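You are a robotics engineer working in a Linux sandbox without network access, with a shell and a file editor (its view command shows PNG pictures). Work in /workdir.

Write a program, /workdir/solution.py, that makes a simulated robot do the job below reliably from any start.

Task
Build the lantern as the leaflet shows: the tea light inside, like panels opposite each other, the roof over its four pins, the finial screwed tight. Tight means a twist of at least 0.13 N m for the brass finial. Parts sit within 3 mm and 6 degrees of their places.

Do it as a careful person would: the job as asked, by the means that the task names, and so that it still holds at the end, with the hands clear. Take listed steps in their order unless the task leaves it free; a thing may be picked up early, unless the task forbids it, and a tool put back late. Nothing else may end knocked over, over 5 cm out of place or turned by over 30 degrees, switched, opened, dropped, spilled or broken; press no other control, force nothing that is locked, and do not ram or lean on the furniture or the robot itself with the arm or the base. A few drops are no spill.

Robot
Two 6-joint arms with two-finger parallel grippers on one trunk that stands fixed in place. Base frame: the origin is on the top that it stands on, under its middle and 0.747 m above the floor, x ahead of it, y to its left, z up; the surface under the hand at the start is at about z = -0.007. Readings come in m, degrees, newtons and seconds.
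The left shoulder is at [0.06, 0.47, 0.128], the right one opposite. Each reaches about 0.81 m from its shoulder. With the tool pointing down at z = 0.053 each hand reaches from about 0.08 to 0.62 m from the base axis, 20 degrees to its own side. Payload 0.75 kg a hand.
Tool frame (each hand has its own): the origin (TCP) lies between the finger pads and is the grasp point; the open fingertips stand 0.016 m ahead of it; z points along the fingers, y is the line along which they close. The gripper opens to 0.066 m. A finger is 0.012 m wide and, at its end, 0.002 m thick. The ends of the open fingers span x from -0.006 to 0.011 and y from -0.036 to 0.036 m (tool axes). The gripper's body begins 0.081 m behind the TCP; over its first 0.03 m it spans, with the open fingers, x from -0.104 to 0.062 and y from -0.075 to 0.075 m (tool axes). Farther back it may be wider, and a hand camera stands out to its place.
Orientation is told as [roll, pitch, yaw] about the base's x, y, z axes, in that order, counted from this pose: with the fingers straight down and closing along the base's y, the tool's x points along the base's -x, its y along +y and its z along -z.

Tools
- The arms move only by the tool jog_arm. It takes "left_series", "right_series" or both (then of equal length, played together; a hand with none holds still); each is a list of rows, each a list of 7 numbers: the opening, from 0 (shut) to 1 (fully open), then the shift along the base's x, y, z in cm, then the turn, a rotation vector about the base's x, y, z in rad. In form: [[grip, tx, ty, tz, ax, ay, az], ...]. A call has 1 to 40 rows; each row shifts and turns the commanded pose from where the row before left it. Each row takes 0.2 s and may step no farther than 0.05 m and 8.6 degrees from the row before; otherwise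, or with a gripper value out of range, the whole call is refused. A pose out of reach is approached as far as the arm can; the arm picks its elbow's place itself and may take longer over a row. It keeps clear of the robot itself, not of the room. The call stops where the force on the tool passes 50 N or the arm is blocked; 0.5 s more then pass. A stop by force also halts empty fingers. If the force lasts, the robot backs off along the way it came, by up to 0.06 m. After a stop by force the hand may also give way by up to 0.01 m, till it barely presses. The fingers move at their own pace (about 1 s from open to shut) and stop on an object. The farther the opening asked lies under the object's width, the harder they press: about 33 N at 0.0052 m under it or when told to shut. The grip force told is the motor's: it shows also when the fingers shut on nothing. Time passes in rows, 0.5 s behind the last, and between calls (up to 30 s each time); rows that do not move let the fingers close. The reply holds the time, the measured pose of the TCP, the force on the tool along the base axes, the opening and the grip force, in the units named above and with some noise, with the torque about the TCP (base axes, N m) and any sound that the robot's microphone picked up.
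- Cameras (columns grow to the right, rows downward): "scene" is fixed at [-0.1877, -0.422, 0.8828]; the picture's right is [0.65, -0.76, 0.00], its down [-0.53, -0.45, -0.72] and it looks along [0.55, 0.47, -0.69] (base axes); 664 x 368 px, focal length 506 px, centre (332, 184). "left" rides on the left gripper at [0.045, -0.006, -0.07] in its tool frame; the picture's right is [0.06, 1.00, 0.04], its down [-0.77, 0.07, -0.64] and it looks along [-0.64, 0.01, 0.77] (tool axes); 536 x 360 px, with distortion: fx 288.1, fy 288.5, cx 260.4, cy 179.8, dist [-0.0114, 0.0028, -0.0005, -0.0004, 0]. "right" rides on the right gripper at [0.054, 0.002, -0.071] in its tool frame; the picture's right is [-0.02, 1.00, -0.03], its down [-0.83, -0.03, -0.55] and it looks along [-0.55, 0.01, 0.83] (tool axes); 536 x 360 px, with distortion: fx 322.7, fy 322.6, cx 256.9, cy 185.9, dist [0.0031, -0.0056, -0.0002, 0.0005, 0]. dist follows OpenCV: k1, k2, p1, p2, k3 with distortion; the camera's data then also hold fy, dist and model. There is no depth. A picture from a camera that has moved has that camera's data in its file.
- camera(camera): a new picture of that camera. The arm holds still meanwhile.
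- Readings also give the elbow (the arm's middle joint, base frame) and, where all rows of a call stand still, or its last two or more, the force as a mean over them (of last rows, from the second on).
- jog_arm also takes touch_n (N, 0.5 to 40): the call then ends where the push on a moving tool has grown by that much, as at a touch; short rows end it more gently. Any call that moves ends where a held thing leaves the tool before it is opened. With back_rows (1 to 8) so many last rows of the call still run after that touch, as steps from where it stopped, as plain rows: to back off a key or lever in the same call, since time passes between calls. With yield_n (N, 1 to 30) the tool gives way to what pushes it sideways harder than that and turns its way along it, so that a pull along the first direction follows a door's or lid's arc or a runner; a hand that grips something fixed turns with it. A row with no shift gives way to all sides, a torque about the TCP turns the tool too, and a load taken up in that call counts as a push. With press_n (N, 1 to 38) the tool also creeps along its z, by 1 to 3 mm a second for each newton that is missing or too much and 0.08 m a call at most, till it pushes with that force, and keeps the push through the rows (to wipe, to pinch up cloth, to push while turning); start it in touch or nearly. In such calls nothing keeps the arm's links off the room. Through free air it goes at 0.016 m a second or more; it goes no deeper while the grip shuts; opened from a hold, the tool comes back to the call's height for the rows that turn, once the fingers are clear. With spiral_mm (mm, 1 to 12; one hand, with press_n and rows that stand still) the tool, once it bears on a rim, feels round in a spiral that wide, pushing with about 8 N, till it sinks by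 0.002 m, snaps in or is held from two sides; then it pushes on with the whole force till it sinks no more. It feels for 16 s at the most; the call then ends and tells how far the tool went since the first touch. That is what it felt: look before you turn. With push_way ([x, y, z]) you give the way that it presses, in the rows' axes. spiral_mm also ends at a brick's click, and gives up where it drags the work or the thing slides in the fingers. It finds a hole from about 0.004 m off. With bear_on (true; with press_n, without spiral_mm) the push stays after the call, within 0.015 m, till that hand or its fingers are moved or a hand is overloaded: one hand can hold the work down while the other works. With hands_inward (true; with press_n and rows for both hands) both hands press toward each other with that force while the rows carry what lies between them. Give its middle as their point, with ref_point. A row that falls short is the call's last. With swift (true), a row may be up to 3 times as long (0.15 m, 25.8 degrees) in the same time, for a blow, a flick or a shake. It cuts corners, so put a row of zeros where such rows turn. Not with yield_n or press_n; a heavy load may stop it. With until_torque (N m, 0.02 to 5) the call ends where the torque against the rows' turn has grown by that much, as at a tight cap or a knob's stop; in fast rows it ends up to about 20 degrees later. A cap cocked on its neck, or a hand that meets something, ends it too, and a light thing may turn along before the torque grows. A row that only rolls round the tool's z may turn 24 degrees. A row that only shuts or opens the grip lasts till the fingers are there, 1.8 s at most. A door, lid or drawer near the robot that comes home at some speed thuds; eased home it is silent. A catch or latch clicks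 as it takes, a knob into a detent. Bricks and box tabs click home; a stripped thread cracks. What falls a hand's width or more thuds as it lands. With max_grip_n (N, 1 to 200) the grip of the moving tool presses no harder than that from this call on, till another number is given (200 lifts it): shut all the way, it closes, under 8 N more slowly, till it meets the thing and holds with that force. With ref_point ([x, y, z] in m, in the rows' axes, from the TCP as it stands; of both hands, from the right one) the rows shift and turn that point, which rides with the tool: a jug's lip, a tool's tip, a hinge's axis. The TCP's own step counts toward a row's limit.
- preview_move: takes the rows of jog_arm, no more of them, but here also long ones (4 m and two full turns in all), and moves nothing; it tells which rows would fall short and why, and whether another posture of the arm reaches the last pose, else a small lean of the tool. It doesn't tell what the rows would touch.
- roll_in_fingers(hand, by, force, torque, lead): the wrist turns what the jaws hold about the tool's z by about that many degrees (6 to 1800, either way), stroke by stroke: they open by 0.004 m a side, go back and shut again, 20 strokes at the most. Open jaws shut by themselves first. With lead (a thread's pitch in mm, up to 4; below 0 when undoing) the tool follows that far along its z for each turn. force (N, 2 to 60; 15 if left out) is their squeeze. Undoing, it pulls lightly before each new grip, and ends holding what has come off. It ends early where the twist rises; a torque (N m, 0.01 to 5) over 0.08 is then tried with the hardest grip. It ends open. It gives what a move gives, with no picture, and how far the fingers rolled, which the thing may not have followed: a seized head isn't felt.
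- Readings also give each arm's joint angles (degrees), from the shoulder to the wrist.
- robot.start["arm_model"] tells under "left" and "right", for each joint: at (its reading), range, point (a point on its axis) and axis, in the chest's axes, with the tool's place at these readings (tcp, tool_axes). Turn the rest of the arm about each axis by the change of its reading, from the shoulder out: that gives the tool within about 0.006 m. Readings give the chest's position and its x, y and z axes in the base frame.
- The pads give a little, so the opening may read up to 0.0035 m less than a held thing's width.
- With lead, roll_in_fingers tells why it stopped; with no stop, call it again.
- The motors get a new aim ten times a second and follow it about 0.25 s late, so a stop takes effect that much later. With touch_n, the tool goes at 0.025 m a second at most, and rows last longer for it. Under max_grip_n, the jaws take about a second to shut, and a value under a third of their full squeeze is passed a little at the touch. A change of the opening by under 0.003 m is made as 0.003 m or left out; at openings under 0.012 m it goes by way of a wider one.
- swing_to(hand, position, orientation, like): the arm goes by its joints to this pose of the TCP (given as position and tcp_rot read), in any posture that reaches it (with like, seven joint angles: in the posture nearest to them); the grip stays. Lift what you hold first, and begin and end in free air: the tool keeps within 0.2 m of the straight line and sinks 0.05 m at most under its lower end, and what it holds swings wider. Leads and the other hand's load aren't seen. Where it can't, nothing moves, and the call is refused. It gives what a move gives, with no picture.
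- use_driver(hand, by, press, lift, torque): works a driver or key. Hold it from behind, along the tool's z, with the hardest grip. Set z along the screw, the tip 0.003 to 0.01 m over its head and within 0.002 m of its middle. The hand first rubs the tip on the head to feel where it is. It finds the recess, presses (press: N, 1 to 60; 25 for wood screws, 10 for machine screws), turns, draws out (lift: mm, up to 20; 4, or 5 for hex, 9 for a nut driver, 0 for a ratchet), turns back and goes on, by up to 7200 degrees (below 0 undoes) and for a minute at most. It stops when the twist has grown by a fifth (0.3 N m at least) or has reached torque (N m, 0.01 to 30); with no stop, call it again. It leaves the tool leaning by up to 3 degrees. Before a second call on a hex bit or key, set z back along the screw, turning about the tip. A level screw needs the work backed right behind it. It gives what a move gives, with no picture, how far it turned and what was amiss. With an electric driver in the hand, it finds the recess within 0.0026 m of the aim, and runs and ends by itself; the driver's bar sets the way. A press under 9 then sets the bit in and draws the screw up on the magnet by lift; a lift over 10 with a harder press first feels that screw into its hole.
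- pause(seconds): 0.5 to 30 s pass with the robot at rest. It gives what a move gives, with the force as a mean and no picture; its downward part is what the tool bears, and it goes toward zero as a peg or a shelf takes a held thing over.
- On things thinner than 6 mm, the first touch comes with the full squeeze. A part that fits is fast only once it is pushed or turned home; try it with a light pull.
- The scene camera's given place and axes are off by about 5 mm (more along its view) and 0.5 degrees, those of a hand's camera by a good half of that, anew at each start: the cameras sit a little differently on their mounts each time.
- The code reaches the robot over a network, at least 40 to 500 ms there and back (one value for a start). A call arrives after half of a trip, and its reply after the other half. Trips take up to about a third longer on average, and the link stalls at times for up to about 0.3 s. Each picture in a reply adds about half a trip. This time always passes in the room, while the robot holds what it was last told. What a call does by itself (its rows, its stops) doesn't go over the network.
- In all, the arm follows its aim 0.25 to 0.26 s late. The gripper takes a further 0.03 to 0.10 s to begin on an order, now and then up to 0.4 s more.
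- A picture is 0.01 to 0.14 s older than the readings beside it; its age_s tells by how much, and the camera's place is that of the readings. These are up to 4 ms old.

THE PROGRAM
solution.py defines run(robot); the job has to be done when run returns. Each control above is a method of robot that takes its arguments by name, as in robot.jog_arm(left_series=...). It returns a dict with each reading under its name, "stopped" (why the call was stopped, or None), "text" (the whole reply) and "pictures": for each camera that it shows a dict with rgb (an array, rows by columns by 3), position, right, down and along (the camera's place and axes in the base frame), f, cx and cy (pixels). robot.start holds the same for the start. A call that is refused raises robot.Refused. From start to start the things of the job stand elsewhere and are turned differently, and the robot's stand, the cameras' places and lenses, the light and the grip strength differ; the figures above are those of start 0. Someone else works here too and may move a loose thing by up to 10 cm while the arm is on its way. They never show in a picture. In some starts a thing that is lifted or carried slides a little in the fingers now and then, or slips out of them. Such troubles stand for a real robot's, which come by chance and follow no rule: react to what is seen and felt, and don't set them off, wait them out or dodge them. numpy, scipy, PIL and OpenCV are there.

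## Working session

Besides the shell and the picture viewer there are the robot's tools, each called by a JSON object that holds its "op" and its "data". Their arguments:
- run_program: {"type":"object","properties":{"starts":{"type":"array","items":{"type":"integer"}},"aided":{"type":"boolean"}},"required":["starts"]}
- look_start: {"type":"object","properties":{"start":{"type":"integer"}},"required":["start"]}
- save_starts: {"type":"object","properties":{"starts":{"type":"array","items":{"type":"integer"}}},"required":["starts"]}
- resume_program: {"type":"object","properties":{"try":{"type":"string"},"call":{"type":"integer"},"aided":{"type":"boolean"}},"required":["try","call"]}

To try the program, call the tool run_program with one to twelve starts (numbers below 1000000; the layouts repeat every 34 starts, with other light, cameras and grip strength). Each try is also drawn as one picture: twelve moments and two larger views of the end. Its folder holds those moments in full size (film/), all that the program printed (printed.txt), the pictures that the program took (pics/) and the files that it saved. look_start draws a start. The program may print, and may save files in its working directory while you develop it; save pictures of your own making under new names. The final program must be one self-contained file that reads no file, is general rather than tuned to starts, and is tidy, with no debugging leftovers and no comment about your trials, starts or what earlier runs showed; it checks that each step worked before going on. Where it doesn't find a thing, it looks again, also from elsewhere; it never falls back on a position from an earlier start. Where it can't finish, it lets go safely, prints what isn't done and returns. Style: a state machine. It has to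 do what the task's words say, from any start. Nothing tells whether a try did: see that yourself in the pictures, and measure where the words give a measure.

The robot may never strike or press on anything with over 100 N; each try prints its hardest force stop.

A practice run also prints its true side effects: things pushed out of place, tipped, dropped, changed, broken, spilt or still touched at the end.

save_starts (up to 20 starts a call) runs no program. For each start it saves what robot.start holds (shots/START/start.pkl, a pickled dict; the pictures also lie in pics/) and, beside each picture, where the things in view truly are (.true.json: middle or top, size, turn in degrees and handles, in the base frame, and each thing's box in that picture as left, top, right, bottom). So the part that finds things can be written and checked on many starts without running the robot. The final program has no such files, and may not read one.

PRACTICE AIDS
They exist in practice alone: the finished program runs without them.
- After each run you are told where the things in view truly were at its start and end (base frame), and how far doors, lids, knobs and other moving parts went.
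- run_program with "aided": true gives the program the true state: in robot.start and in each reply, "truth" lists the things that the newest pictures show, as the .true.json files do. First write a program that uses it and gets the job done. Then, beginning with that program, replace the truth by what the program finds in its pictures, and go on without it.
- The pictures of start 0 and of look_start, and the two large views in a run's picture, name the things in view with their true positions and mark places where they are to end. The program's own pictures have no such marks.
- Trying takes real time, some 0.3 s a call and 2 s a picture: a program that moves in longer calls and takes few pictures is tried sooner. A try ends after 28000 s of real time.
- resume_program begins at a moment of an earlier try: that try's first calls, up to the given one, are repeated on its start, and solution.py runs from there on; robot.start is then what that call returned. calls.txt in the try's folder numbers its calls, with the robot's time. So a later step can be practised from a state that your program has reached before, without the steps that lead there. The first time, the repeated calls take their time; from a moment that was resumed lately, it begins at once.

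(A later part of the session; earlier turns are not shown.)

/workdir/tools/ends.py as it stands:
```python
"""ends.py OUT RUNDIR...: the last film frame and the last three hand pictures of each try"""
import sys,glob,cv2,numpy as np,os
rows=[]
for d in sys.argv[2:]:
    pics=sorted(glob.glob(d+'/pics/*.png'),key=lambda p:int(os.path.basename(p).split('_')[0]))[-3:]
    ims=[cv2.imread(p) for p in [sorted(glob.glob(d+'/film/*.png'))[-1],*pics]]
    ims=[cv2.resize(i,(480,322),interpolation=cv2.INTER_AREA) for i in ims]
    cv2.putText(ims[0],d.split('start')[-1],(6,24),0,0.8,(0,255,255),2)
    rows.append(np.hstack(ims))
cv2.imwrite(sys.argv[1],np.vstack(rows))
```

View /workdir/view/ends_a.png

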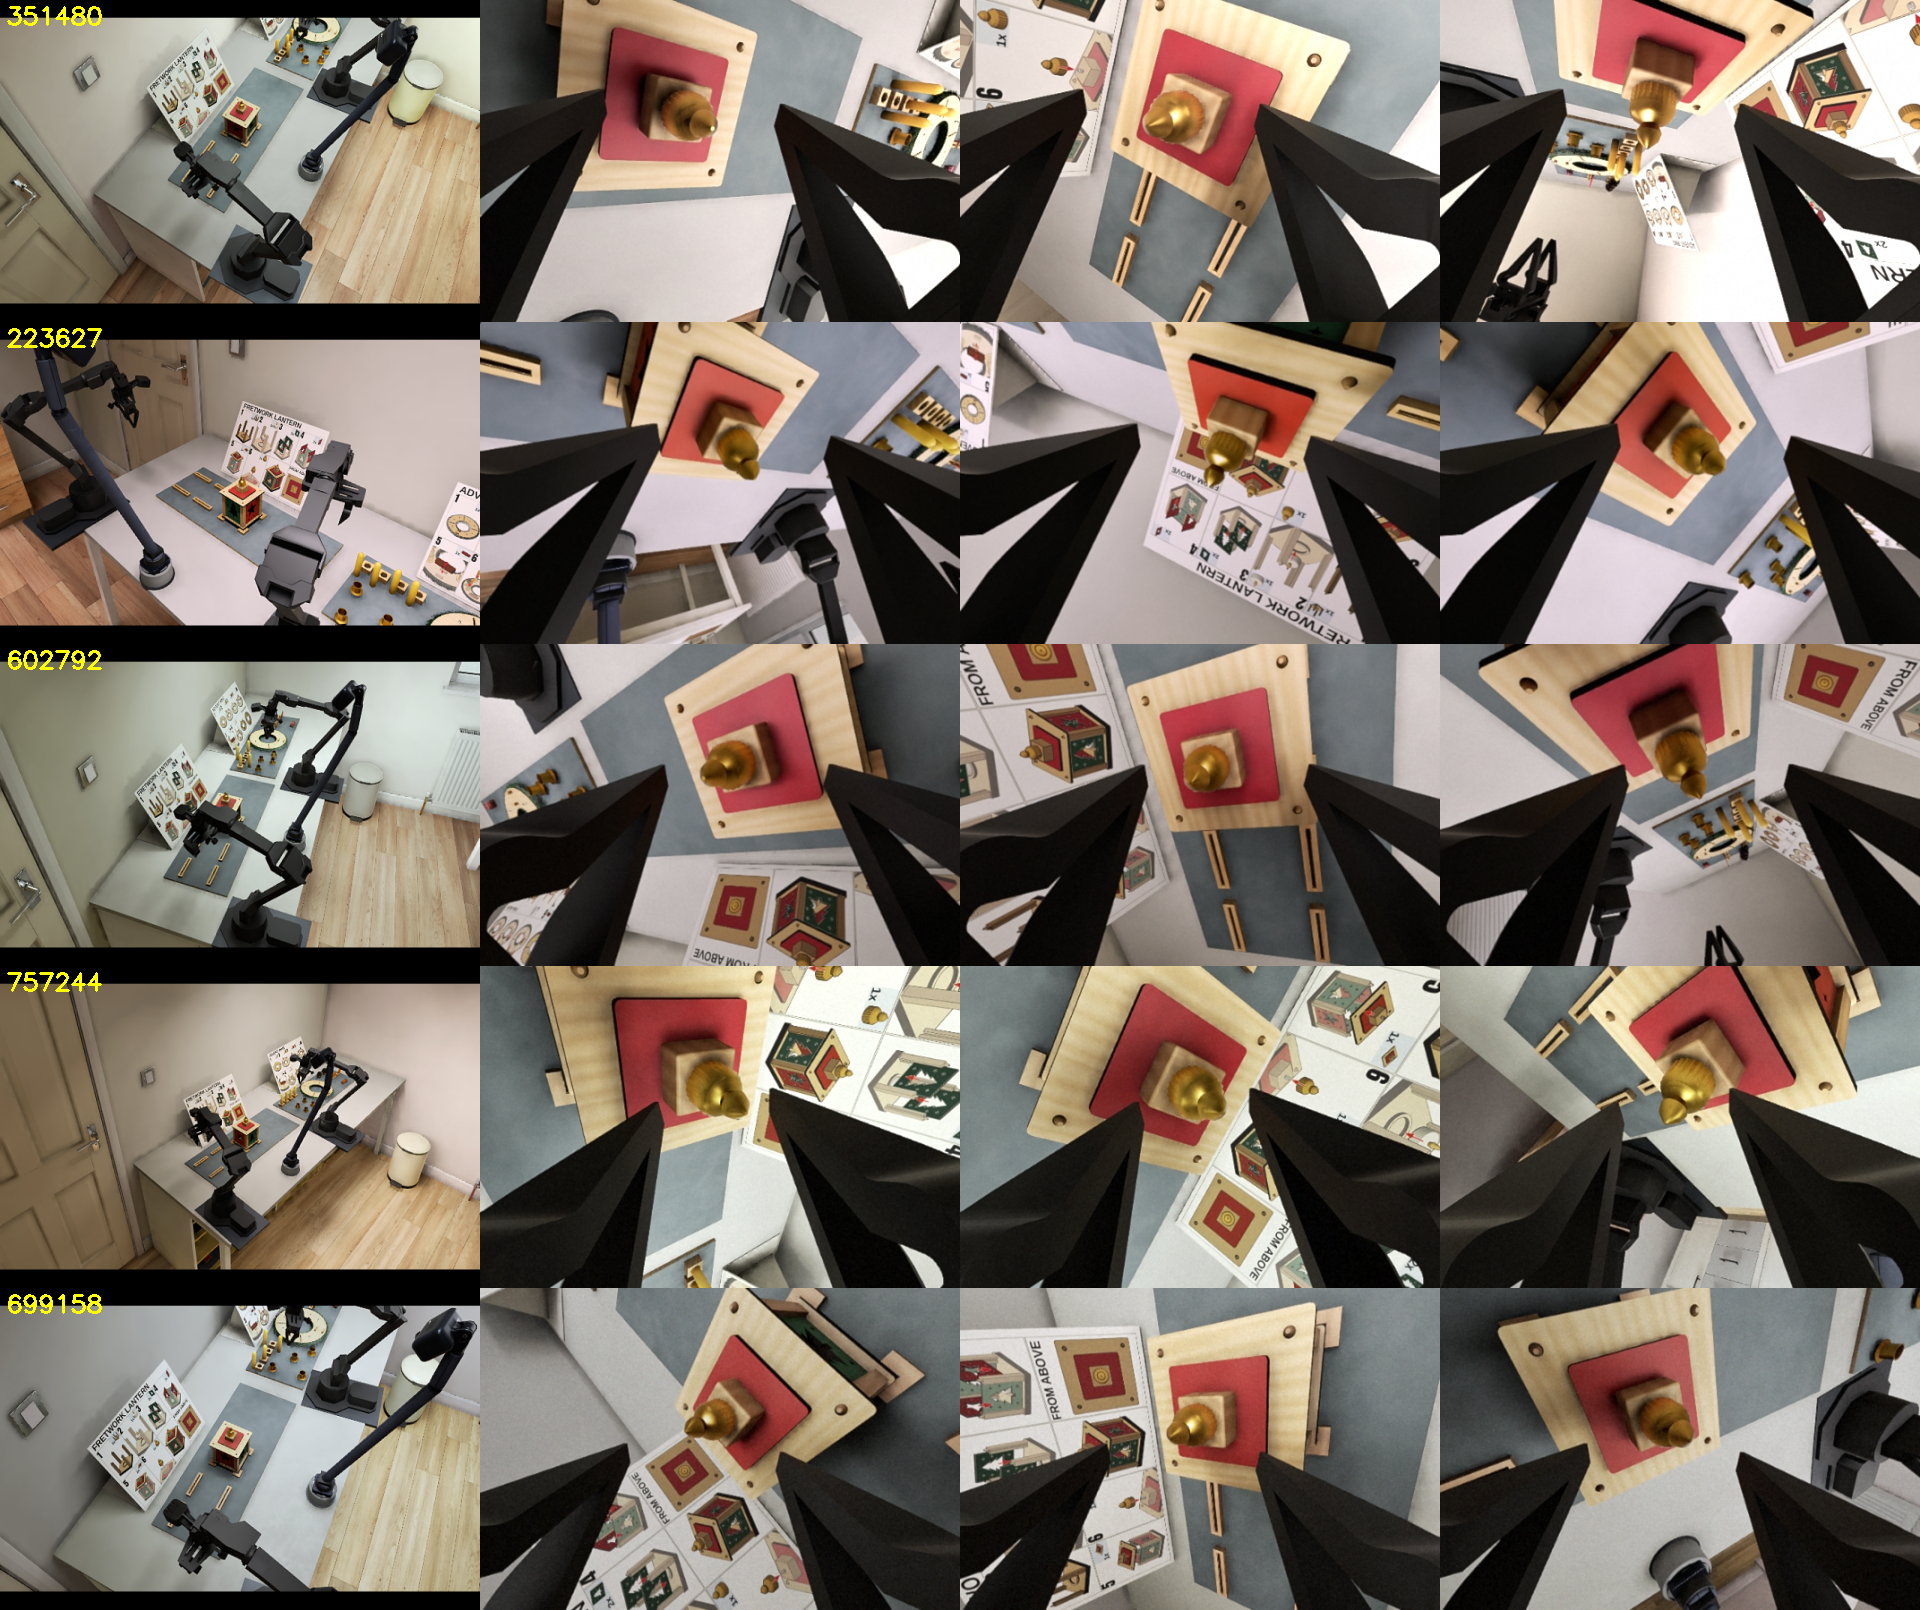

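View /workdir/view/ends_b.png

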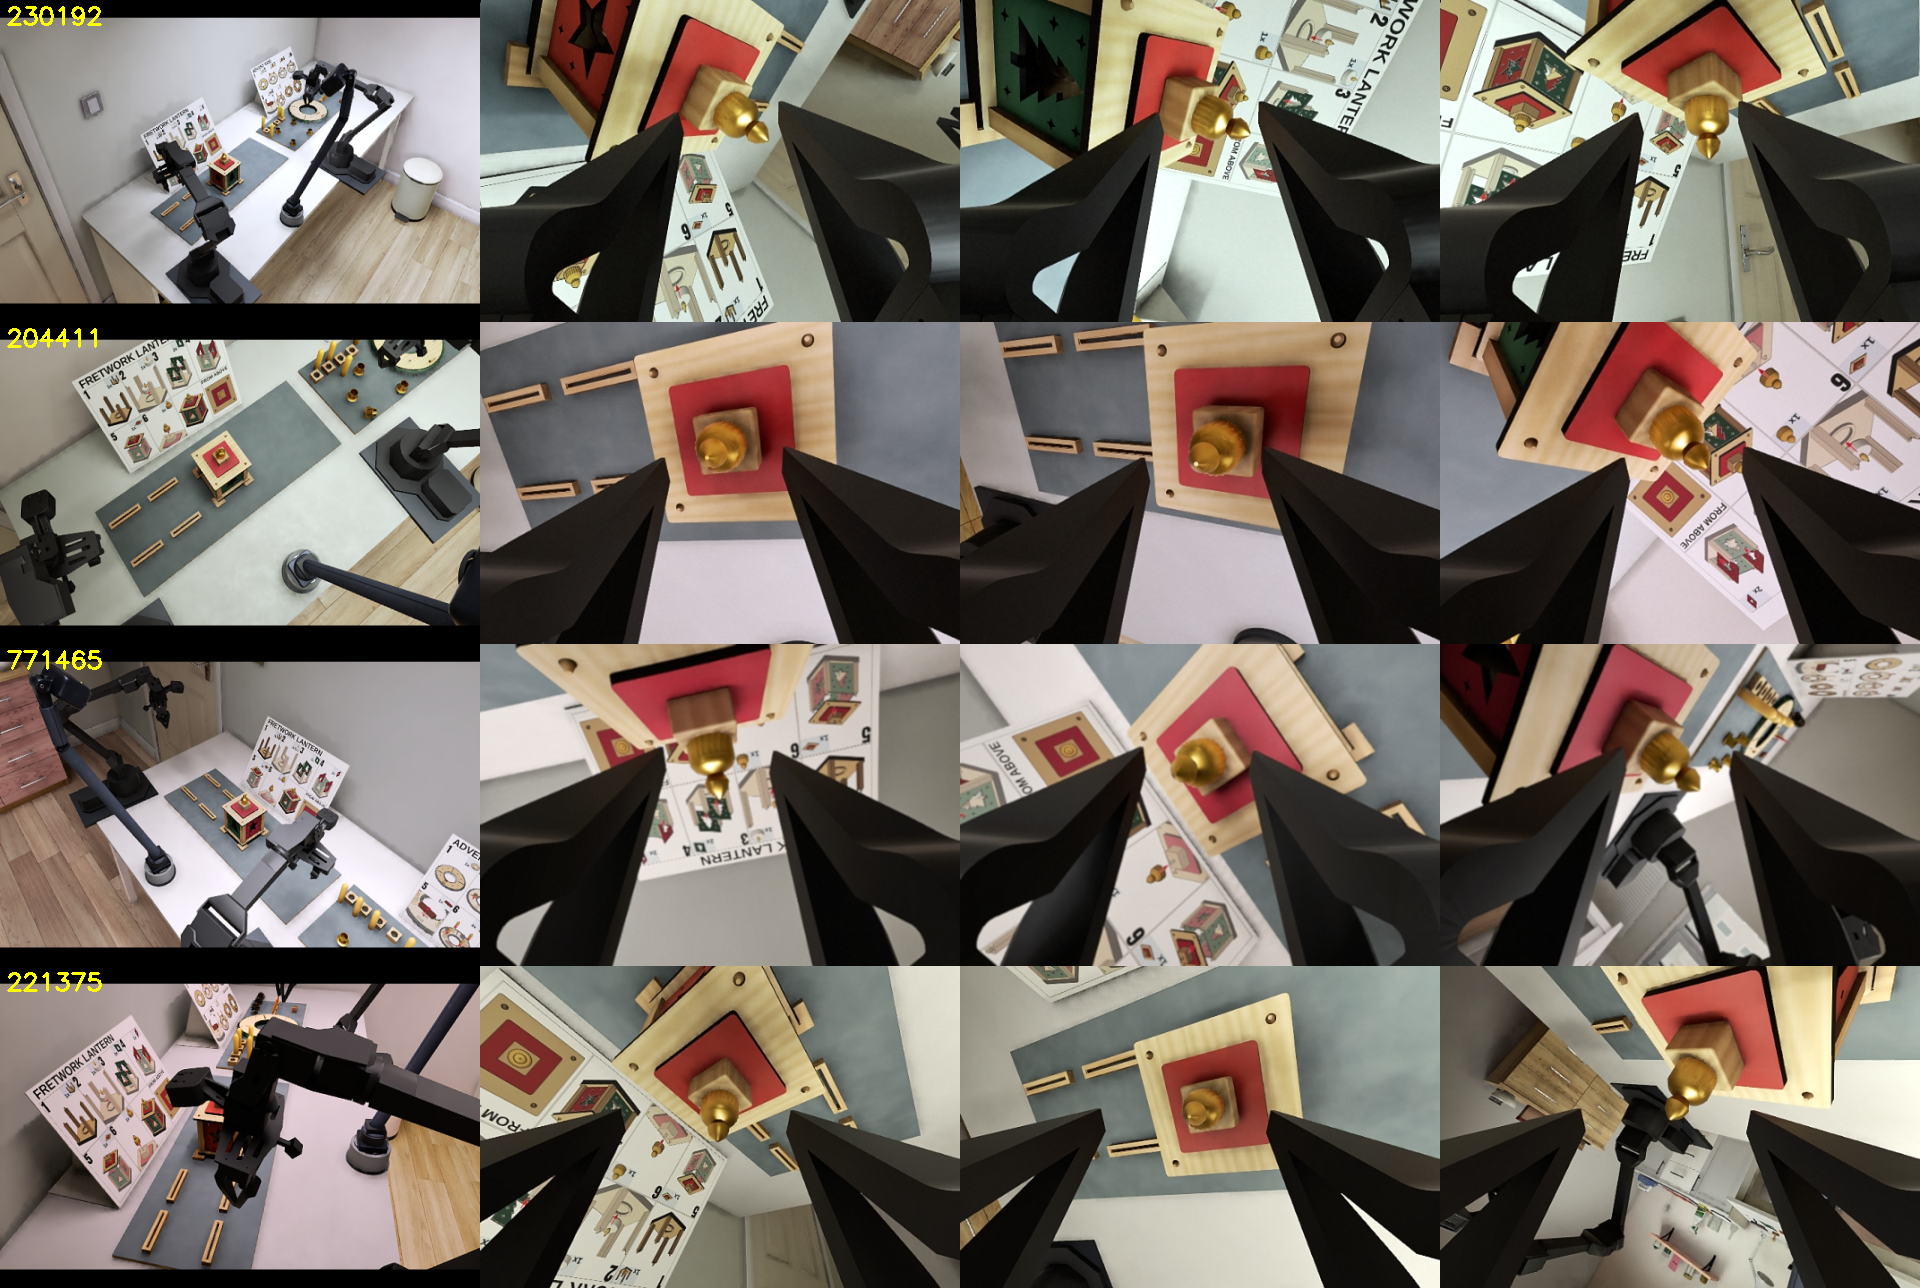

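{"op": "run_program", "data": {"starts": [429007,334907,26059,404430,464303,186953,164380,295963,74628,371782,337779,673965]}}

```text
start 429007: the program ran to its end; ended at 1435 s after 668 calls; force stops 0; side effects: none; picture: runs/048_start429007/film.png
truly, at the start (base frame, m): battery tea light middle [0.186, -0.207, 0.019], turned -79.0 degrees; fir panel middle [0.35, 0.267, 0.048], turned 91.0 degrees; fir panel middle [0.343, 0.131, 0.048], turned 92.0 degrees; star panel middle [0.227, 0.264, 0.048], turned 90.0 degrees; star panel middle [0.219, 0.127, 0.048], turned 92.0 degrees; lantern roof middle [0.32, -0.349, 0.022], turned -117.0 degrees; brass finial middle [0.169, -0.052, 0.014], turned -14.0 degrees; lantern frame middle [0.276, -0.038, 0.061], turned -88.0 degrees; lantern board middle [0.276, -0.038, 0.002], turned -88.0 degrees; lantern leaflet middle [0.53, -0.02, 0.125], turned -88.0 degrees; beeswax candle middle [0.376, -0.507, 0.043], turned -97.0 degrees
truly, at the end (base frame, m): battery tea light middle [0.276, -0.038, 0.034], turned -45.0 degrees; fir panel middle [0.23, -0.04, 0.064], turned 91.0 degrees; star panel middle [0.276, 0.007, 0.064], turned 1.0 degrees; star panel middle [0.277, -0.085, 0.064], turned 1.0 degrees; lantern roof middle [0.276, -0.039, 0.132], turned -89.0 degrees; brass finial middle [0.276, -0.039, 0.162], turned 174.0 degrees; beeswax candle middle [0.376, -0.507, 0.043], turned -97.0 degrees; beeswax candle middle [0.379, -0.558, 0.043], turned -97.0 degrees; brass candle cup middle [0.269, -0.567, 0.018], turned -87.0 degrees; brass candle cup middle [0.2, -0.571, 0.018], turned -87.0 degrees; beeswax candle middle [0.418, -0.596, 0.043], turned -113.0 degrees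; beeswax candle middle [0.383, -0.66, 0.043], turned -67.0 degrees; brass candle cup middle [0.317, -0.659, 0.018], turned -88.0 degrees; brass candle cup middle [0.18, -0.676, 0.018], turned -59.0 degrees
The lantern is built.

start 334907: the program ran to its end; ended at 1384 s after 793 calls; force stops 0; side effects: none; picture: runs/048_start334907/film.png
truly, at the start (base frame, m): battery tea light middle [0.287, -0.14, 0.02], turned 26.0 degrees; fir panel middle [0.418, 0.279, 0.05], turned 89.0 degrees; fir panel middle [0.432, 0.147, 0.05], turned 87.0 degrees; star panel middle [0.294, 0.281, 0.05], turned 89.0 degrees; star panel middle [0.292, 0.152, 0.05], turned 89.0 degrees; lantern roof middle [0.383, -0.289, 0.023], turned 110.0 degrees; brass finial middle [0.187, -0.123, 0.007], turned 95.0 degrees; lantern frame middle [0.341, -0.016, 0.063], turned -91.0 degrees; lantern board middle [0.341, -0.016, 0.004], turned -91.0 degrees; lantern leaflet middle [0.61, -0.007, 0.127], turned -93.0 degrees; beeswax candle middle [0.418, -0.472, 0.049], turned -84.0 degrees; brass candle cup middle [0.299, -0.472, 0.02], turned -79.0 degrees; brass candle cup middle [0.214, -0.495, 0.02], turned -85.0 degrees; beeswax candle middle [0.39, -0.537, 0.049], turned -60.0 degrees
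truly, at the end (base frame, m): fir panel middle [0.31, 0.002, 0.065], turned -92.0 degrees; star panel middle [0.357, 0.046, 0.065], turned -2.0 degrees; lantern roof middle [0.356, 0.001, 0.134], turned 178.0 degrees; brass finial middle [0.356, 0.001, 0.163], turned 48.0 degrees; brass candle cup middle [0.299, -0.472, 0.02], turned -79.0 degrees; brass candle cup middle [0.214, -0.495, 0.02], turned -85.0 degrees; beeswax candle middle [0.418, -0.472, 0.049], turned -84.0 degrees; beeswax candle middle [0.39, -0.537, 0.049], turned -60.0 degrees; brass candle cup middle [0.347, -0.584, 0.02], turned -125.0 degrees; beeswax candle middle [0.458, -0.546, 0.048], turned -91.0 degrees; beeswax candle middle [0.388, -0.643, 0.048], turned -136.0 degrees; brass candle cup middle [0.22, -0.654, 0.02], turned -60.0 degrees
The lantern is built.

start 26059: the program ran to its end; ended at 1653 s after 917 calls; force stops 0; side effects: none; picture: runs/048_start26059/film.png
truly, at the start (base frame, m): battery tea light middle [0.334, -0.317, 0.022], turned -2.0 degrees; fir panel middle [0.415, 0.286, 0.053], turned 94.0 degrees; fir panel middle [0.399, 0.146, 0.053], turned 101.0 degrees; star panel middle [0.265, 0.274, 0.053], turned 90.0 degrees; star panel middle [0.296, 0.144, 0.053], turned 94.0 degrees; lantern roof middle [0.507, -0.311, 0.025], turned -108.0 degrees; brass finial middle [0.242, -0.109, 0.017], turned -87.0 degrees; lantern frame middle [0.361, -0.025, 0.066], turned -86.0 degrees; lantern board middle [0.361, -0.025, 0.006], turned -86.0 degrees; lantern leaflet middle [0.63, 0.09, 0.128], turned -85.0 degrees; beeswax candle middle [0.396, -0.494, 0.047], turned -102.0 degrees; brass candle cup middle [0.306, -0.546, 0.021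], turned -55.0 degrees
truly, at the end (base frame, m): battery tea light middle [0.363, -0.022, 0.038], turned 68.0 degrees; fir panel middle [0.316, -0.026, 0.069], turned 94.0 degrees; star panel middle [0.359, 0.024, 0.069], turned -176.0 degrees; star panel middle [0.366, -0.07, 0.069], turned 4.0 degrees; lantern roof middle [0.363, -0.023, 0.14], turned -86.0 degrees; brass finial middle [0.363, -0.023, 0.17], turned 6.0 degrees; beeswax candle middle [0.396, -0.494, 0.047], turned -102.0 degrees; brass candle cup middle [0.306, -0.546, 0.021], turned -55.0 degrees; beeswax candle middle [0.418, -0.538, 0.047], turned -76.0 degrees; brass candle cup middle [0.391, -0.59, 0.021], turned -93.0 degrees; brass candle cup middle [0.324, -0.634, 0.021], turned -49.0 degrees; beeswax candle middle [0.503, -0.573, 0.047], turned -94.0 degrees; beeswax candle middle [0.466, -0.652, 0.047], turned -88.0 degrees; brass candle cup middle [0.271, -0.706, 0.021], turned -61.0 degrees
back_off: the star finds no way in
The lantern is built.

start 404430: the program ran to its end; ended at 1229 s after 629 calls; force stops 0; side effects: none; picture: runs/048_start404430/film.png
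truly, at the start (base frame, m): battery tea light middle [0.287, -0.042, 0.02], turned -29.0 degrees; fir panel middle [0.333, 0.231, 0.05], turned 86.0 degrees; fir panel middle [0.461, 0.222, 0.05], turned 86.0 degrees; star panel middle [0.342, 0.363, 0.05], turned 86.0 degrees; star panel middle [0.454, 0.357, 0.05], turned 83.0 degrees; lantern roof middle [0.412, -0.237, 0.023], turned 171.0 degrees; brass finial middle [0.257, 0.086, 0.015], turned 39.0 degrees; lantern frame middle [0.375, 0.055, 0.064], turned -94.0 degrees; lantern board middle [0.375, 0.055, 0.003], turned -94.0 degrees; lantern leaflet middle [0.648, 0.015, 0.125], turned -93.0 degrees
truly, at the end (base frame, m): star panel middle [0.378, 0.103, 0.066], turned 175.0 degrees; lantern roof middle [0.374, 0.055, 0.137], turned -5.0 degrees; brass finial middle [0.374, 0.055, 0.167], turned 17.0 degrees; beeswax candle middle [0.381, -0.416, 0.048], turned -148.0 degrees; brass candle cup middle [0.286, -0.491, 0.019], turned -63.0 degrees; brass candle cup middle [0.353, -0.481, 0.019], turned -64.0 degrees; brass candle cup middle [0.229, -0.563, 0.019], turned -120.0 degrees; brass candle cup middle [0.32, -0.571, 0.019], turned -85.0 degrees; beeswax candle middle [0.479, -0.398, 0.048], turned -134.0 degrees; beeswax candle middle [0.458, -0.515, 0.048], turned -61.0 degrees; beeswax candle middle [0.463, -0.591, 0.048], turned -70.0 degrees; advent ring middle [0.32, -0.738, 0.017], turned -94.0 degrees; advent board middle [0.32, -0.739, 0.006], turned -94.0 degrees
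The lantern is built.

start 464303: the program ran to its end; ended at 1499 s after 709 calls; force stops 0; side effects: none; picture: runs/048_start464303/film.png
truly, at the start (base frame, m): battery tea light middle [0.323, -0.174, 0.021], turned 98.0 degrees; fir panel middle [0.277, 0.41, 0.051], turned -83.0 degrees; fir panel middle [0.437, 0.287, 0.051], turned 95.0 degrees; star panel middle [0.292, 0.279, 0.051], turned 97.0 degrees; star panel middle [0.403, 0.424, 0.051], turned -83.0 degrees; lantern roof middle [0.461, -0.176, 0.024], turned 76.0 degrees; brass finial middle [0.272, -0.036, 0.016], turned -117.0 degrees; beeswax candle middle [0.459, -0.42, 0.045], turned -100.0 degrees; brass candle cup middle [0.378, -0.439, 0.019], turned -102.0 degrees; brass candle cup middle [0.437, -0.511, 0.019], turned -32.0 degrees; brass candle cup middle [0.357, -0.531, 0.019], turned -52.0 degrees; brass candle cup middle [0.319, -0.467, 0.019], turned -58.0 degrees; beeswax candle middle [0.521, -0.493, 0.045], turned -84.0 degrees; beeswax candle middle [0.501, -0.34, 0.045], turned -92.0 degrees; beeswax candle middle [0.535, -0.368, 0.045], turned -112.0 degrees; advent ring middle [0.462, -0.673, 0.017], turned -82.0 degrees
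truly, at the end (base frame, m): star panel middle [0.369, 0.069, 0.067], turned 6.0 degrees; lantern roof middle [0.365, 0.115, 0.137], turned -175.0 degrees; brass finial middle [0.365, 0.115, 0.167], turned 140.0 degrees; brass candle cup middle [0.319, -0.467, 0.019], turned -58.0 degrees; brass candle cup middle [0.378, -0.439, 0.019], turned -102.0 degrees; brass candle cup middle [0.357, -0.531, 0.019], turned -52.0 degrees; beeswax candle middle [0.459, -0.42, 0.045], turned -100.0 degrees; brass candle cup middle [0.437, -0.511, 0.019], turned -32.0 degrees; beeswax candle middle [0.501, -0.34, 0.045], turned -92.0 degrees; beeswax candle middle [0.521, -0.493, 0.045], turned -84.0 degrees; beeswax candle middle [0.535, -0.368, 0.045], turned -112.0 degrees; lantern frame middle [0.365, 0.115, 0.064], turned -84.0 degrees; advent ring middle [0.462, -0.673, 0.017], turned -82.0 degrees; lantern board middle [0.365, 0.115, 0.004], turned -83.0 degrees; advent board middle [0.464, -0.675, 0.007], turned -83.0 degrees
sink: the roof sticks
The lantern is built.

start 186953: the program ran to its end; ended at 1514 s after 800 calls; force stops 0; side effects: none; picture: runs/048_start186953/film.png
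truly, at the start (base frame, m): battery tea light middle [0.3, -0.131, 0.023], turned -104.0 degrees; fir panel middle [0.452, 0.292, 0.053], turned 87.0 degrees; fir panel middle [0.425, 0.177, 0.053], turned 93.0 degrees; star panel middle [0.327, 0.297, 0.053], turned 87.0 degrees; star panel middle [0.321, 0.167, 0.053], turned 87.0 degrees; lantern roof middle [0.286, -0.273, 0.026], turned 80.0 degrees; brass finial middle [0.265, -0.045, 0.018], turned -40.0 degrees; lantern frame middle [0.366, -0.004, 0.066], turned -93.0 degrees; lantern board middle [0.366, -0.004, 0.006], turned -93.0 degrees; lantern leaflet middle [0.636, -0.008, 0.129], turned -95.0 degrees
truly, at the end (base frame, m): battery tea light middle [0.368, -0.003, 0.038], turned -70.0 degrees; fir panel middle [0.322, 0.0, 0.068], turned -93.0 degrees; fir panel middle [0.414, -0.006, 0.068], turned 87.0 degrees; star panel middle [0.371, 0.043, 0.068], turned -3.0 degrees; star panel middle [0.365, -0.049, 0.068], turned -3.0 degrees; lantern roof middle [0.368, -0.003, 0.138], turned -94.0 degrees; brass finial middle [0.368, -0.003, 0.167], turned 143.0 degrees; beeswax candle middle [0.371, -0.482, 0.051], turned -126.0 degrees; brass candle cup middle [0.239, -0.477, 0.022], turned -120.0 degrees; beeswax candle middle [0.399, -0.526, 0.051], turned -52.0 degrees; brass candle cup middle [0.313, -0.531, 0.022], turned -85.0 degrees; beeswax candle middle [0.375, -0.571, 0.051], turned -106.0 degrees; brass candle cup middle [0.242, -0.58, 0.022], turned -61.0 degrees; beeswax candle middle [0.392, -0.626, 0.051], turned -93.0 degrees; brass candle cup middle [0.326, -0.637, 0.022], turned -118.0 degrees
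The lantern is built.

start 164380: the program ran to its end; ended at 1532 s after 703 calls; force stops 0; side effects: none; picture: runs/048_start164380/film.png
truly, at the start (base frame, m): battery tea light middle [0.296, -0.082, 0.026], turned 105.0 degrees; fir panel middle [0.377, 0.369, 0.056], turned 96.0 degrees; fir panel middle [0.368, 0.227, 0.056], turned 88.0 degrees; star panel middle [0.228, 0.353, 0.056], turned 83.0 degrees; star panel middle [0.266, 0.225, 0.056], turned 96.0 degrees; lantern roof middle [0.396, -0.22, 0.029], turned 104.0 degrees; brass finial middle [0.235, 0.039, 0.021], turned 81.0 degrees; beeswax candle middle [0.383, -0.493, 0.017], turned -51.0 degrees; brass candle cup middle [0.335, -0.484, 0.025], turned -77.0 degrees; beeswax candle middle [0.346, -0.431, 0.017], turned -51.0 degrees; brass candle cup middle [0.376, -0.542, 0.025], turned -85.0 degrees; beeswax candle middle [0.421, -0.536, 0.017], turned -40.0 degrees; beeswax candle middle [0.421, -0.571, 0.017], turned -63.0 degrees; brass candle cup middle [0.275, -0.439, 0.025], turned -106.0 degrees; advent ring middle [0.42, -0.737, 0.023], turned -82.0 degrees; advent board middle [0.424, -0.735, 0.011], turned -83.0 degrees
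truly, at the end (base frame, m): fir panel middle [0.293, 0.055, 0.071], turned 96.0 degrees; star panel middle [0.343, 0.014, 0.071], turned 6.0 degrees; lantern roof middle [0.339, 0.06, 0.141], turned -85.0 degrees; brass finial middle [0.339, 0.06, 0.171], turned 161.0 degrees; brass candle cup middle [0.275, -0.439, 0.025], turned -106.0 degrees; beeswax candle middle [0.346, -0.431, 0.017], turned -51.0 degrees; brass candle cup middle [0.335, -0.484, 0.025], turned -77.0 degrees; beeswax candle middle [0.383, -0.493, 0.017], turned -51.0 degrees; brass candle cup middle [0.376, -0.542, 0.025], turned -85.0 degrees; beeswax candle middle [0.421, -0.536, 0.017], turned -40.0 degrees; beeswax candle middle [0.421, -0.571, 0.017], turned -63.0 degrees; advent ring middle [0.42, -0.737, 0.023], turned -82.0 degrees; lantern frame middle [0.339, 0.06, 0.069], turned -84.0 degrees; lantern board middle [0.339, 0.06, 0.009], turned -84.0 degrees; advent board middle [0.424, -0.735, 0.011], turned -83.0 degrees
The lantern is built.

start 295963: the program ran to its end; ended at 1381 s after 666 calls; force stops 0; side effects: none; picture: runs/048_start295963/film.png
truly, at the start (base frame, m): battery tea light middle [0.331, -0.223, 0.018], turned 150.0 degrees; fir panel middle [0.284, 0.346, 0.047], turned -85.0 degrees; fir panel middle [0.394, 0.224, 0.047], turned 94.0 degrees; star panel middle [0.294, 0.222, 0.047], turned -85.0 degrees; star panel middle [0.391, 0.338, 0.047], turned 98.0 degrees; lantern roof middle [0.45, -0.179, 0.021], turned 160.0 degrees; brass finial middle [0.267, -0.014, 0.014], turned 76.0 degrees; lantern frame middle [0.359, 0.064, 0.06], turned -85.0 degrees; lantern board middle [0.359, 0.064, 0.002], turned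 -85.0 degrees; lantern leaflet middle [0.619, 0.14, 0.125], turned -85.0 degrees; beeswax candle middle [0.44, -0.398, 0.045], turned -70.0 degrees
truly, at the end (base frame, m): fir panel middle [0.315, 0.06, 0.062], turned -86.0 degrees; star panel middle [0.362, 0.019, 0.062], turned 4.0 degrees; lantern roof middle [0.359, 0.064, 0.129], turned -86.0 degrees; brass finial middle [0.359, 0.064, 0.157], turned -74.0 degrees; brass candle cup middle [0.287, -0.475, 0.018], turned -81.0 degrees; brass candle cup middle [0.355, -0.466, 0.018], turned -80.0 degrees; beeswax candle middle [0.44, -0.398, 0.045], turned -70.0 degrees; beeswax candle middle [0.448, -0.45, 0.045], turned -70.0 degrees; brass candle cup middle [0.298, -0.56, 0.018], turned -81.0 degrees; brass candle cup middle [0.372, -0.55, 0.018], turned -82.0 degrees; beeswax candle middle [0.456, -0.502, 0.045], turned -72.0 degrees; beeswax candle middle [0.465, -0.553, 0.045], turned -73.0 degrees; advent ring middle [0.42, -0.736, 0.017], turned -82.0 degrees; lantern frame middle [0.359, 0.064, 0.06], turned -86.0 degrees; advent board middle [0.413, -0.74, 0.005], turned -81.0 degrees; lantern board middle [0.359, 0.064, 0.002], turned -85.0 degrees
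The lantern is built.

start 74628: the program ran to its end; ended at 1393 s after 675 calls; force stops 0; side effects: none; picture: runs/048_start74628/film.png
truly, at the start (base frame, m): battery tea light middle [0.248, -0.179, 0.022], turned 64.0 degrees; fir panel middle [0.378, 0.273, 0.051], turned 100.0 degrees; fir panel middle [0.365, 0.16, 0.051], turned 92.0 degrees; star panel middle [0.222, 0.283, 0.051], turned 85.0 degrees; star panel middle [0.244, 0.155, 0.051], turned 92.0 degrees; lantern roof middle [0.341, -0.278, 0.025], turned -179.0 degrees; brass finial middle [0.202, -0.048, 0.018], turned 27.0 degrees; lantern frame middle [0.302, -0.006, 0.064], turned -88.0 degrees; lantern board middle [0.302, -0.006, 0.007], turned -88.0 degrees; lantern leaflet middle [0.553, 0.064, 0.129], turned -89.0 degrees; beeswax candle middle [0.405, -0.459, 0.051], turned -96.0 degrees; brass candle cup middle [0.262, -0.464, 0.022], turned -139.0 degrees; brass candle cup middle [0.336, -0.494, 0.022], turned -68.0 degrees; beeswax candle middle [0.407, -0.513, 0.051], turned -94.0 degrees
truly, at the end (base frame, m): battery tea light middle [0.302, -0.005, 0.037], turned 105.0 degrees; fir panel middle [0.257, -0.006, 0.066], turned 92.0 degrees; star panel middle [0.304, -0.049, 0.066], turned 2.0 degrees; lantern roof middle [0.302, -0.005, 0.133], turned -89.0 degrees; brass finial middle [0.302, -0.005, 0.162], turned 176.0 degrees; brass candle cup middle [0.262, -0.464, 0.022], turned -139.0 degrees; beeswax candle middle [0.405, -0.459, 0.051], turned -96.0 degrees; brass candle cup middle [0.336, -0.494, 0.022], turned -68.0 degrees; beeswax candle middle [0.407, -0.513, 0.051], turned -94.0 degrees; beeswax candle middle [0.41,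 -0.567, 0.051], turned -101.0 degrees; beeswax candle middle [0.361, -0.613, 0.051], turned -127.0 degrees; brass candle cup middle [0.219, -0.609, 0.022], turned -124.0 degrees; brass candle cup middle [0.305, -0.628, 0.022], turned -82.0 degrees
The lantern is built.

start 371782: the program ran to its end; ended at 1809 s after 1047 calls; force stops 0; side effects: none; picture: runs/048_start371782/film.png
truly, at the start (base frame, m): battery tea light middle [0.359, -0.294, 0.02], turned -161.0 degrees; fir panel middle [0.393, 0.334, 0.051], turned 99.0 degrees; fir panel middle [0.415, 0.19, 0.051], turned 93.0 degrees; star panel middle [0.268, 0.298, 0.051], turned 105.0 degrees; star panel middle [0.303, 0.179, 0.051], turned 97.0 degrees; lantern roof middle [0.509, -0.298, 0.023], turned -67.0 degrees; brass finial middle [0.331, -0.149, 0.015], turned -108.0 degrees; lantern frame middle [0.377, 0.012, 0.065], turned -83.0 degrees; lantern board middle [0.377, 0.012, 0.003], turned -83.0 degrees; lantern leaflet middle [0.644, 0.071, 0.126], turned -83.0 degrees; brass candle cup middle [0.331, -0.476, 0.018], turned -36.0 degrees; beeswax candle middle [0.544, -0.437, 0.047], turned -101.0 degrees
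truly, at the end (base frame, m): fir panel middle [0.33, 0.006, 0.067], turned 96.0 degrees; star panel middle [0.373, 0.059, 0.067], turned 6.0 degrees; star panel middle [0.382, -0.036, 0.067], turned 6.0 degrees; lantern roof middle [0.377, 0.011, 0.139], turned -84.0 degrees; brass finial middle [0.377, 0.011, 0.17], turned 8.0 degrees; brass candle cup middle [0.331, -0.476, 0.018], turned -36.0 degrees; beeswax candle middle [0.485, -0.429, 0.047], turned -108.0 degrees; brass candle cup middle [0.434, -0.524, 0.018], turned -101.0 degrees; brass candle cup middle [0.333, -0.641, 0.018], turned -43.0 degrees; beeswax candle middle [0.544, -0.437, 0.047], turned -101.0 degrees; beeswax candle middle [0.55, -0.499, 0.047], turned -51.0 degrees; brass candle cup middle [0.471, -0.623, 0.018], turned -94.0 degrees; beeswax candle middle [0.532, -0.593, 0.047], turned -95.0 degrees
inspect: the tea light is not where it was
enter: the tea light has swung in the fingers
sink: the fir sticks
carry: the right arm was stopped: stopped in row 10 (right hand): the held thing left the tool; the commanded pose is now the measured one
back_off: the roof finds no way in
The lantern is built.

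start 337779: the program ran to its end; ended at 1565 s after 809 calls; force stops 0; side effects: none; picture: runs/048_start337779/film.png
truly, at the start (base frame, m): battery tea light middle [0.286, -0.143, 0.017], turned -132.0 degrees; fir panel middle [0.487, 0.273, 0.046], turned 82.0 degrees; fir panel middle [0.443, 0.152, 0.046], turned 82.0 degrees; star panel middle [0.349, 0.285, 0.046], turned 83.0 degrees; star panel middle [0.348, 0.151, 0.046], turned 81.0 degrees; lantern roof middle [0.396, -0.325, 0.02], turned 99.0 degrees; brass finial middle [0.232, -0.138, 0.012], turned -83.0 degrees; lantern frame middle [0.366, -0.011, 0.059], turned -97.0 degrees; lantern board middle [0.366, -0.011, 0.001], turned -97.0 degrees; lantern leaflet middle [0.64, -0.029, 0.124], turned -95.0 degrees; beeswax candle middle [0.335, -0.51, 0.045], turned -74.0 degrees
truly, at the end (base frame, m): battery tea light middle [0.368, -0.01, 0.032], turned -74.0 degrees; fir panel middle [0.322, -0.005, 0.061], turned 83.0 degrees; star panel middle [0.373, 0.034, 0.061], turned -7.0 degrees; star panel middle [0.362, -0.055, 0.061], turned -7.0 degrees; lantern roof middle [0.367, -0.011, 0.129], turned 83.0 degrees; brass finial middle [0.367, -0.011, 0.158], turned 162.0 degrees; beeswax candle middle [0.335, -0.51, 0.045], turned -74.0 degrees; beeswax candle middle [0.396, -0.471, 0.045], turned -98.0 degrees; beeswax candle middle [0.316, -0.567, 0.045], turned -99.0 degrees; brass candle cup middle [0.265, -0.542, 0.017], turned -88.0 degrees; brass candle cup middle [0.187, -0.552, 0.017], turned -120.0 degrees; beeswax candle middle [0.335, -0.627, 0.045], turned -109.0 degrees; brass candle cup middle [0.247, -0.643, 0.017], turned -121.0 degrees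; brass candle cup middle [0.165, -0.621, 0.017], turned -95.0 degrees
The lantern is built.

start 673965: the program ran to its end; ended at 1562 s after 665 calls; force stops 0; side effects: none; picture: runs/048_start673965/film.png
truly, at the start (base frame, m): battery tea light middle [0.268, -0.166, 0.018], turned -145.0 degrees; fir panel middle [0.446, 0.317, 0.049], turned 100.0 degrees; fir panel middle [0.292, 0.205, 0.049], turned -91.0 degrees; star panel middle [0.294, 0.34, 0.049], turned 89.0 degrees; star panel middle [0.399, 0.211, 0.049], turned -85.0 degrees; lantern roof middle [0.354, -0.266, 0.021], turned 160.0 degrees; brass finial middle [0.258, -0.082, 0.013], turned -152.0 degrees; lantern frame middle [0.343, 0.029, 0.062], turned -91.0 degrees; lantern board middle [0.343, 0.029, 0.001], turned -91.0 degrees; lantern leaflet middle [0.608, 0.023, 0.123], turned -91.0 degrees; beeswax candle middle [0.379, -0.437, 0.044], turned -111.0 degrees; brass candle cup middle [0.288, -0.441, 0.014], turned -98.0 degrees; beeswax candle middle [0.381, -0.497, 0.044], turned -87.0 degrees
truly, at the end (base frame, m): fir panel middle [0.295, 0.03, 0.065], turned 88.0 degrees; star panel middle [0.345, 0.076, 0.065], turned -2.0 degrees; star panel middle [0.342, -0.019, 0.065], turned -2.0 degrees; lantern roof middle [0.343, 0.029, 0.137], turned -2.0 degrees; brass finial middle [0.343, 0.029, 0.167], turned 162.0 degrees; beeswax candle middle [0.379, -0.437, 0.044], turned -111.0 degrees; brass candle cup middle [0.288, -0.441, 0.014], turned -98.0 degrees; beeswax candle middle [0.381, -0.497, 0.044], turned -87.0 degrees; brass candle cup middle [0.215, -0.499, 0.014], turned -79.0 degrees; beeswax candle middle [0.389, -0.543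, 0.044], turned -99.0 degrees; brass candle cup middle [0.207, -0.586, 0.014], turned -125.0 degrees; beeswax candle middle [0.414, -0.593, 0.044], turned -80.0 degrees; brass candle cup middle [0.269, -0.631, 0.014], turned -125.0 degrees; advent ring middle [0.327, -0.768, 0.013], turned -91.0 degrees; advent board middle [0.328, -0.772, 0.003], turned -91.0 degrees
The lantern is built.
```

```bash
cd /workdir; python3 tools/ends.py view/ends_c.png runs/048_start{429007,334907,26059,404430,464303,186953}; python3 tools/ends.py view/ends_d.png runs/048_start{164380,295963,74628,371782,337779,673965}; head -5 runs/048_start371782/calls.txt | cut -c1-220; grep -n -i "left the tool\|stopped" runs/048_start371782/calls.txt runs/046_start771465/calls.txt | cut -c1-260; cmp solution.py runs/048_start673965/solution.py && cmp solution.py runs/046_start221375/solution.py && echo same
```

```text
1 2.7 s jog_arm
2 5.3 s jog_arm
3 5.3 s camera
4 7.8 s jog_arm
5 7.9 s camera
same
```

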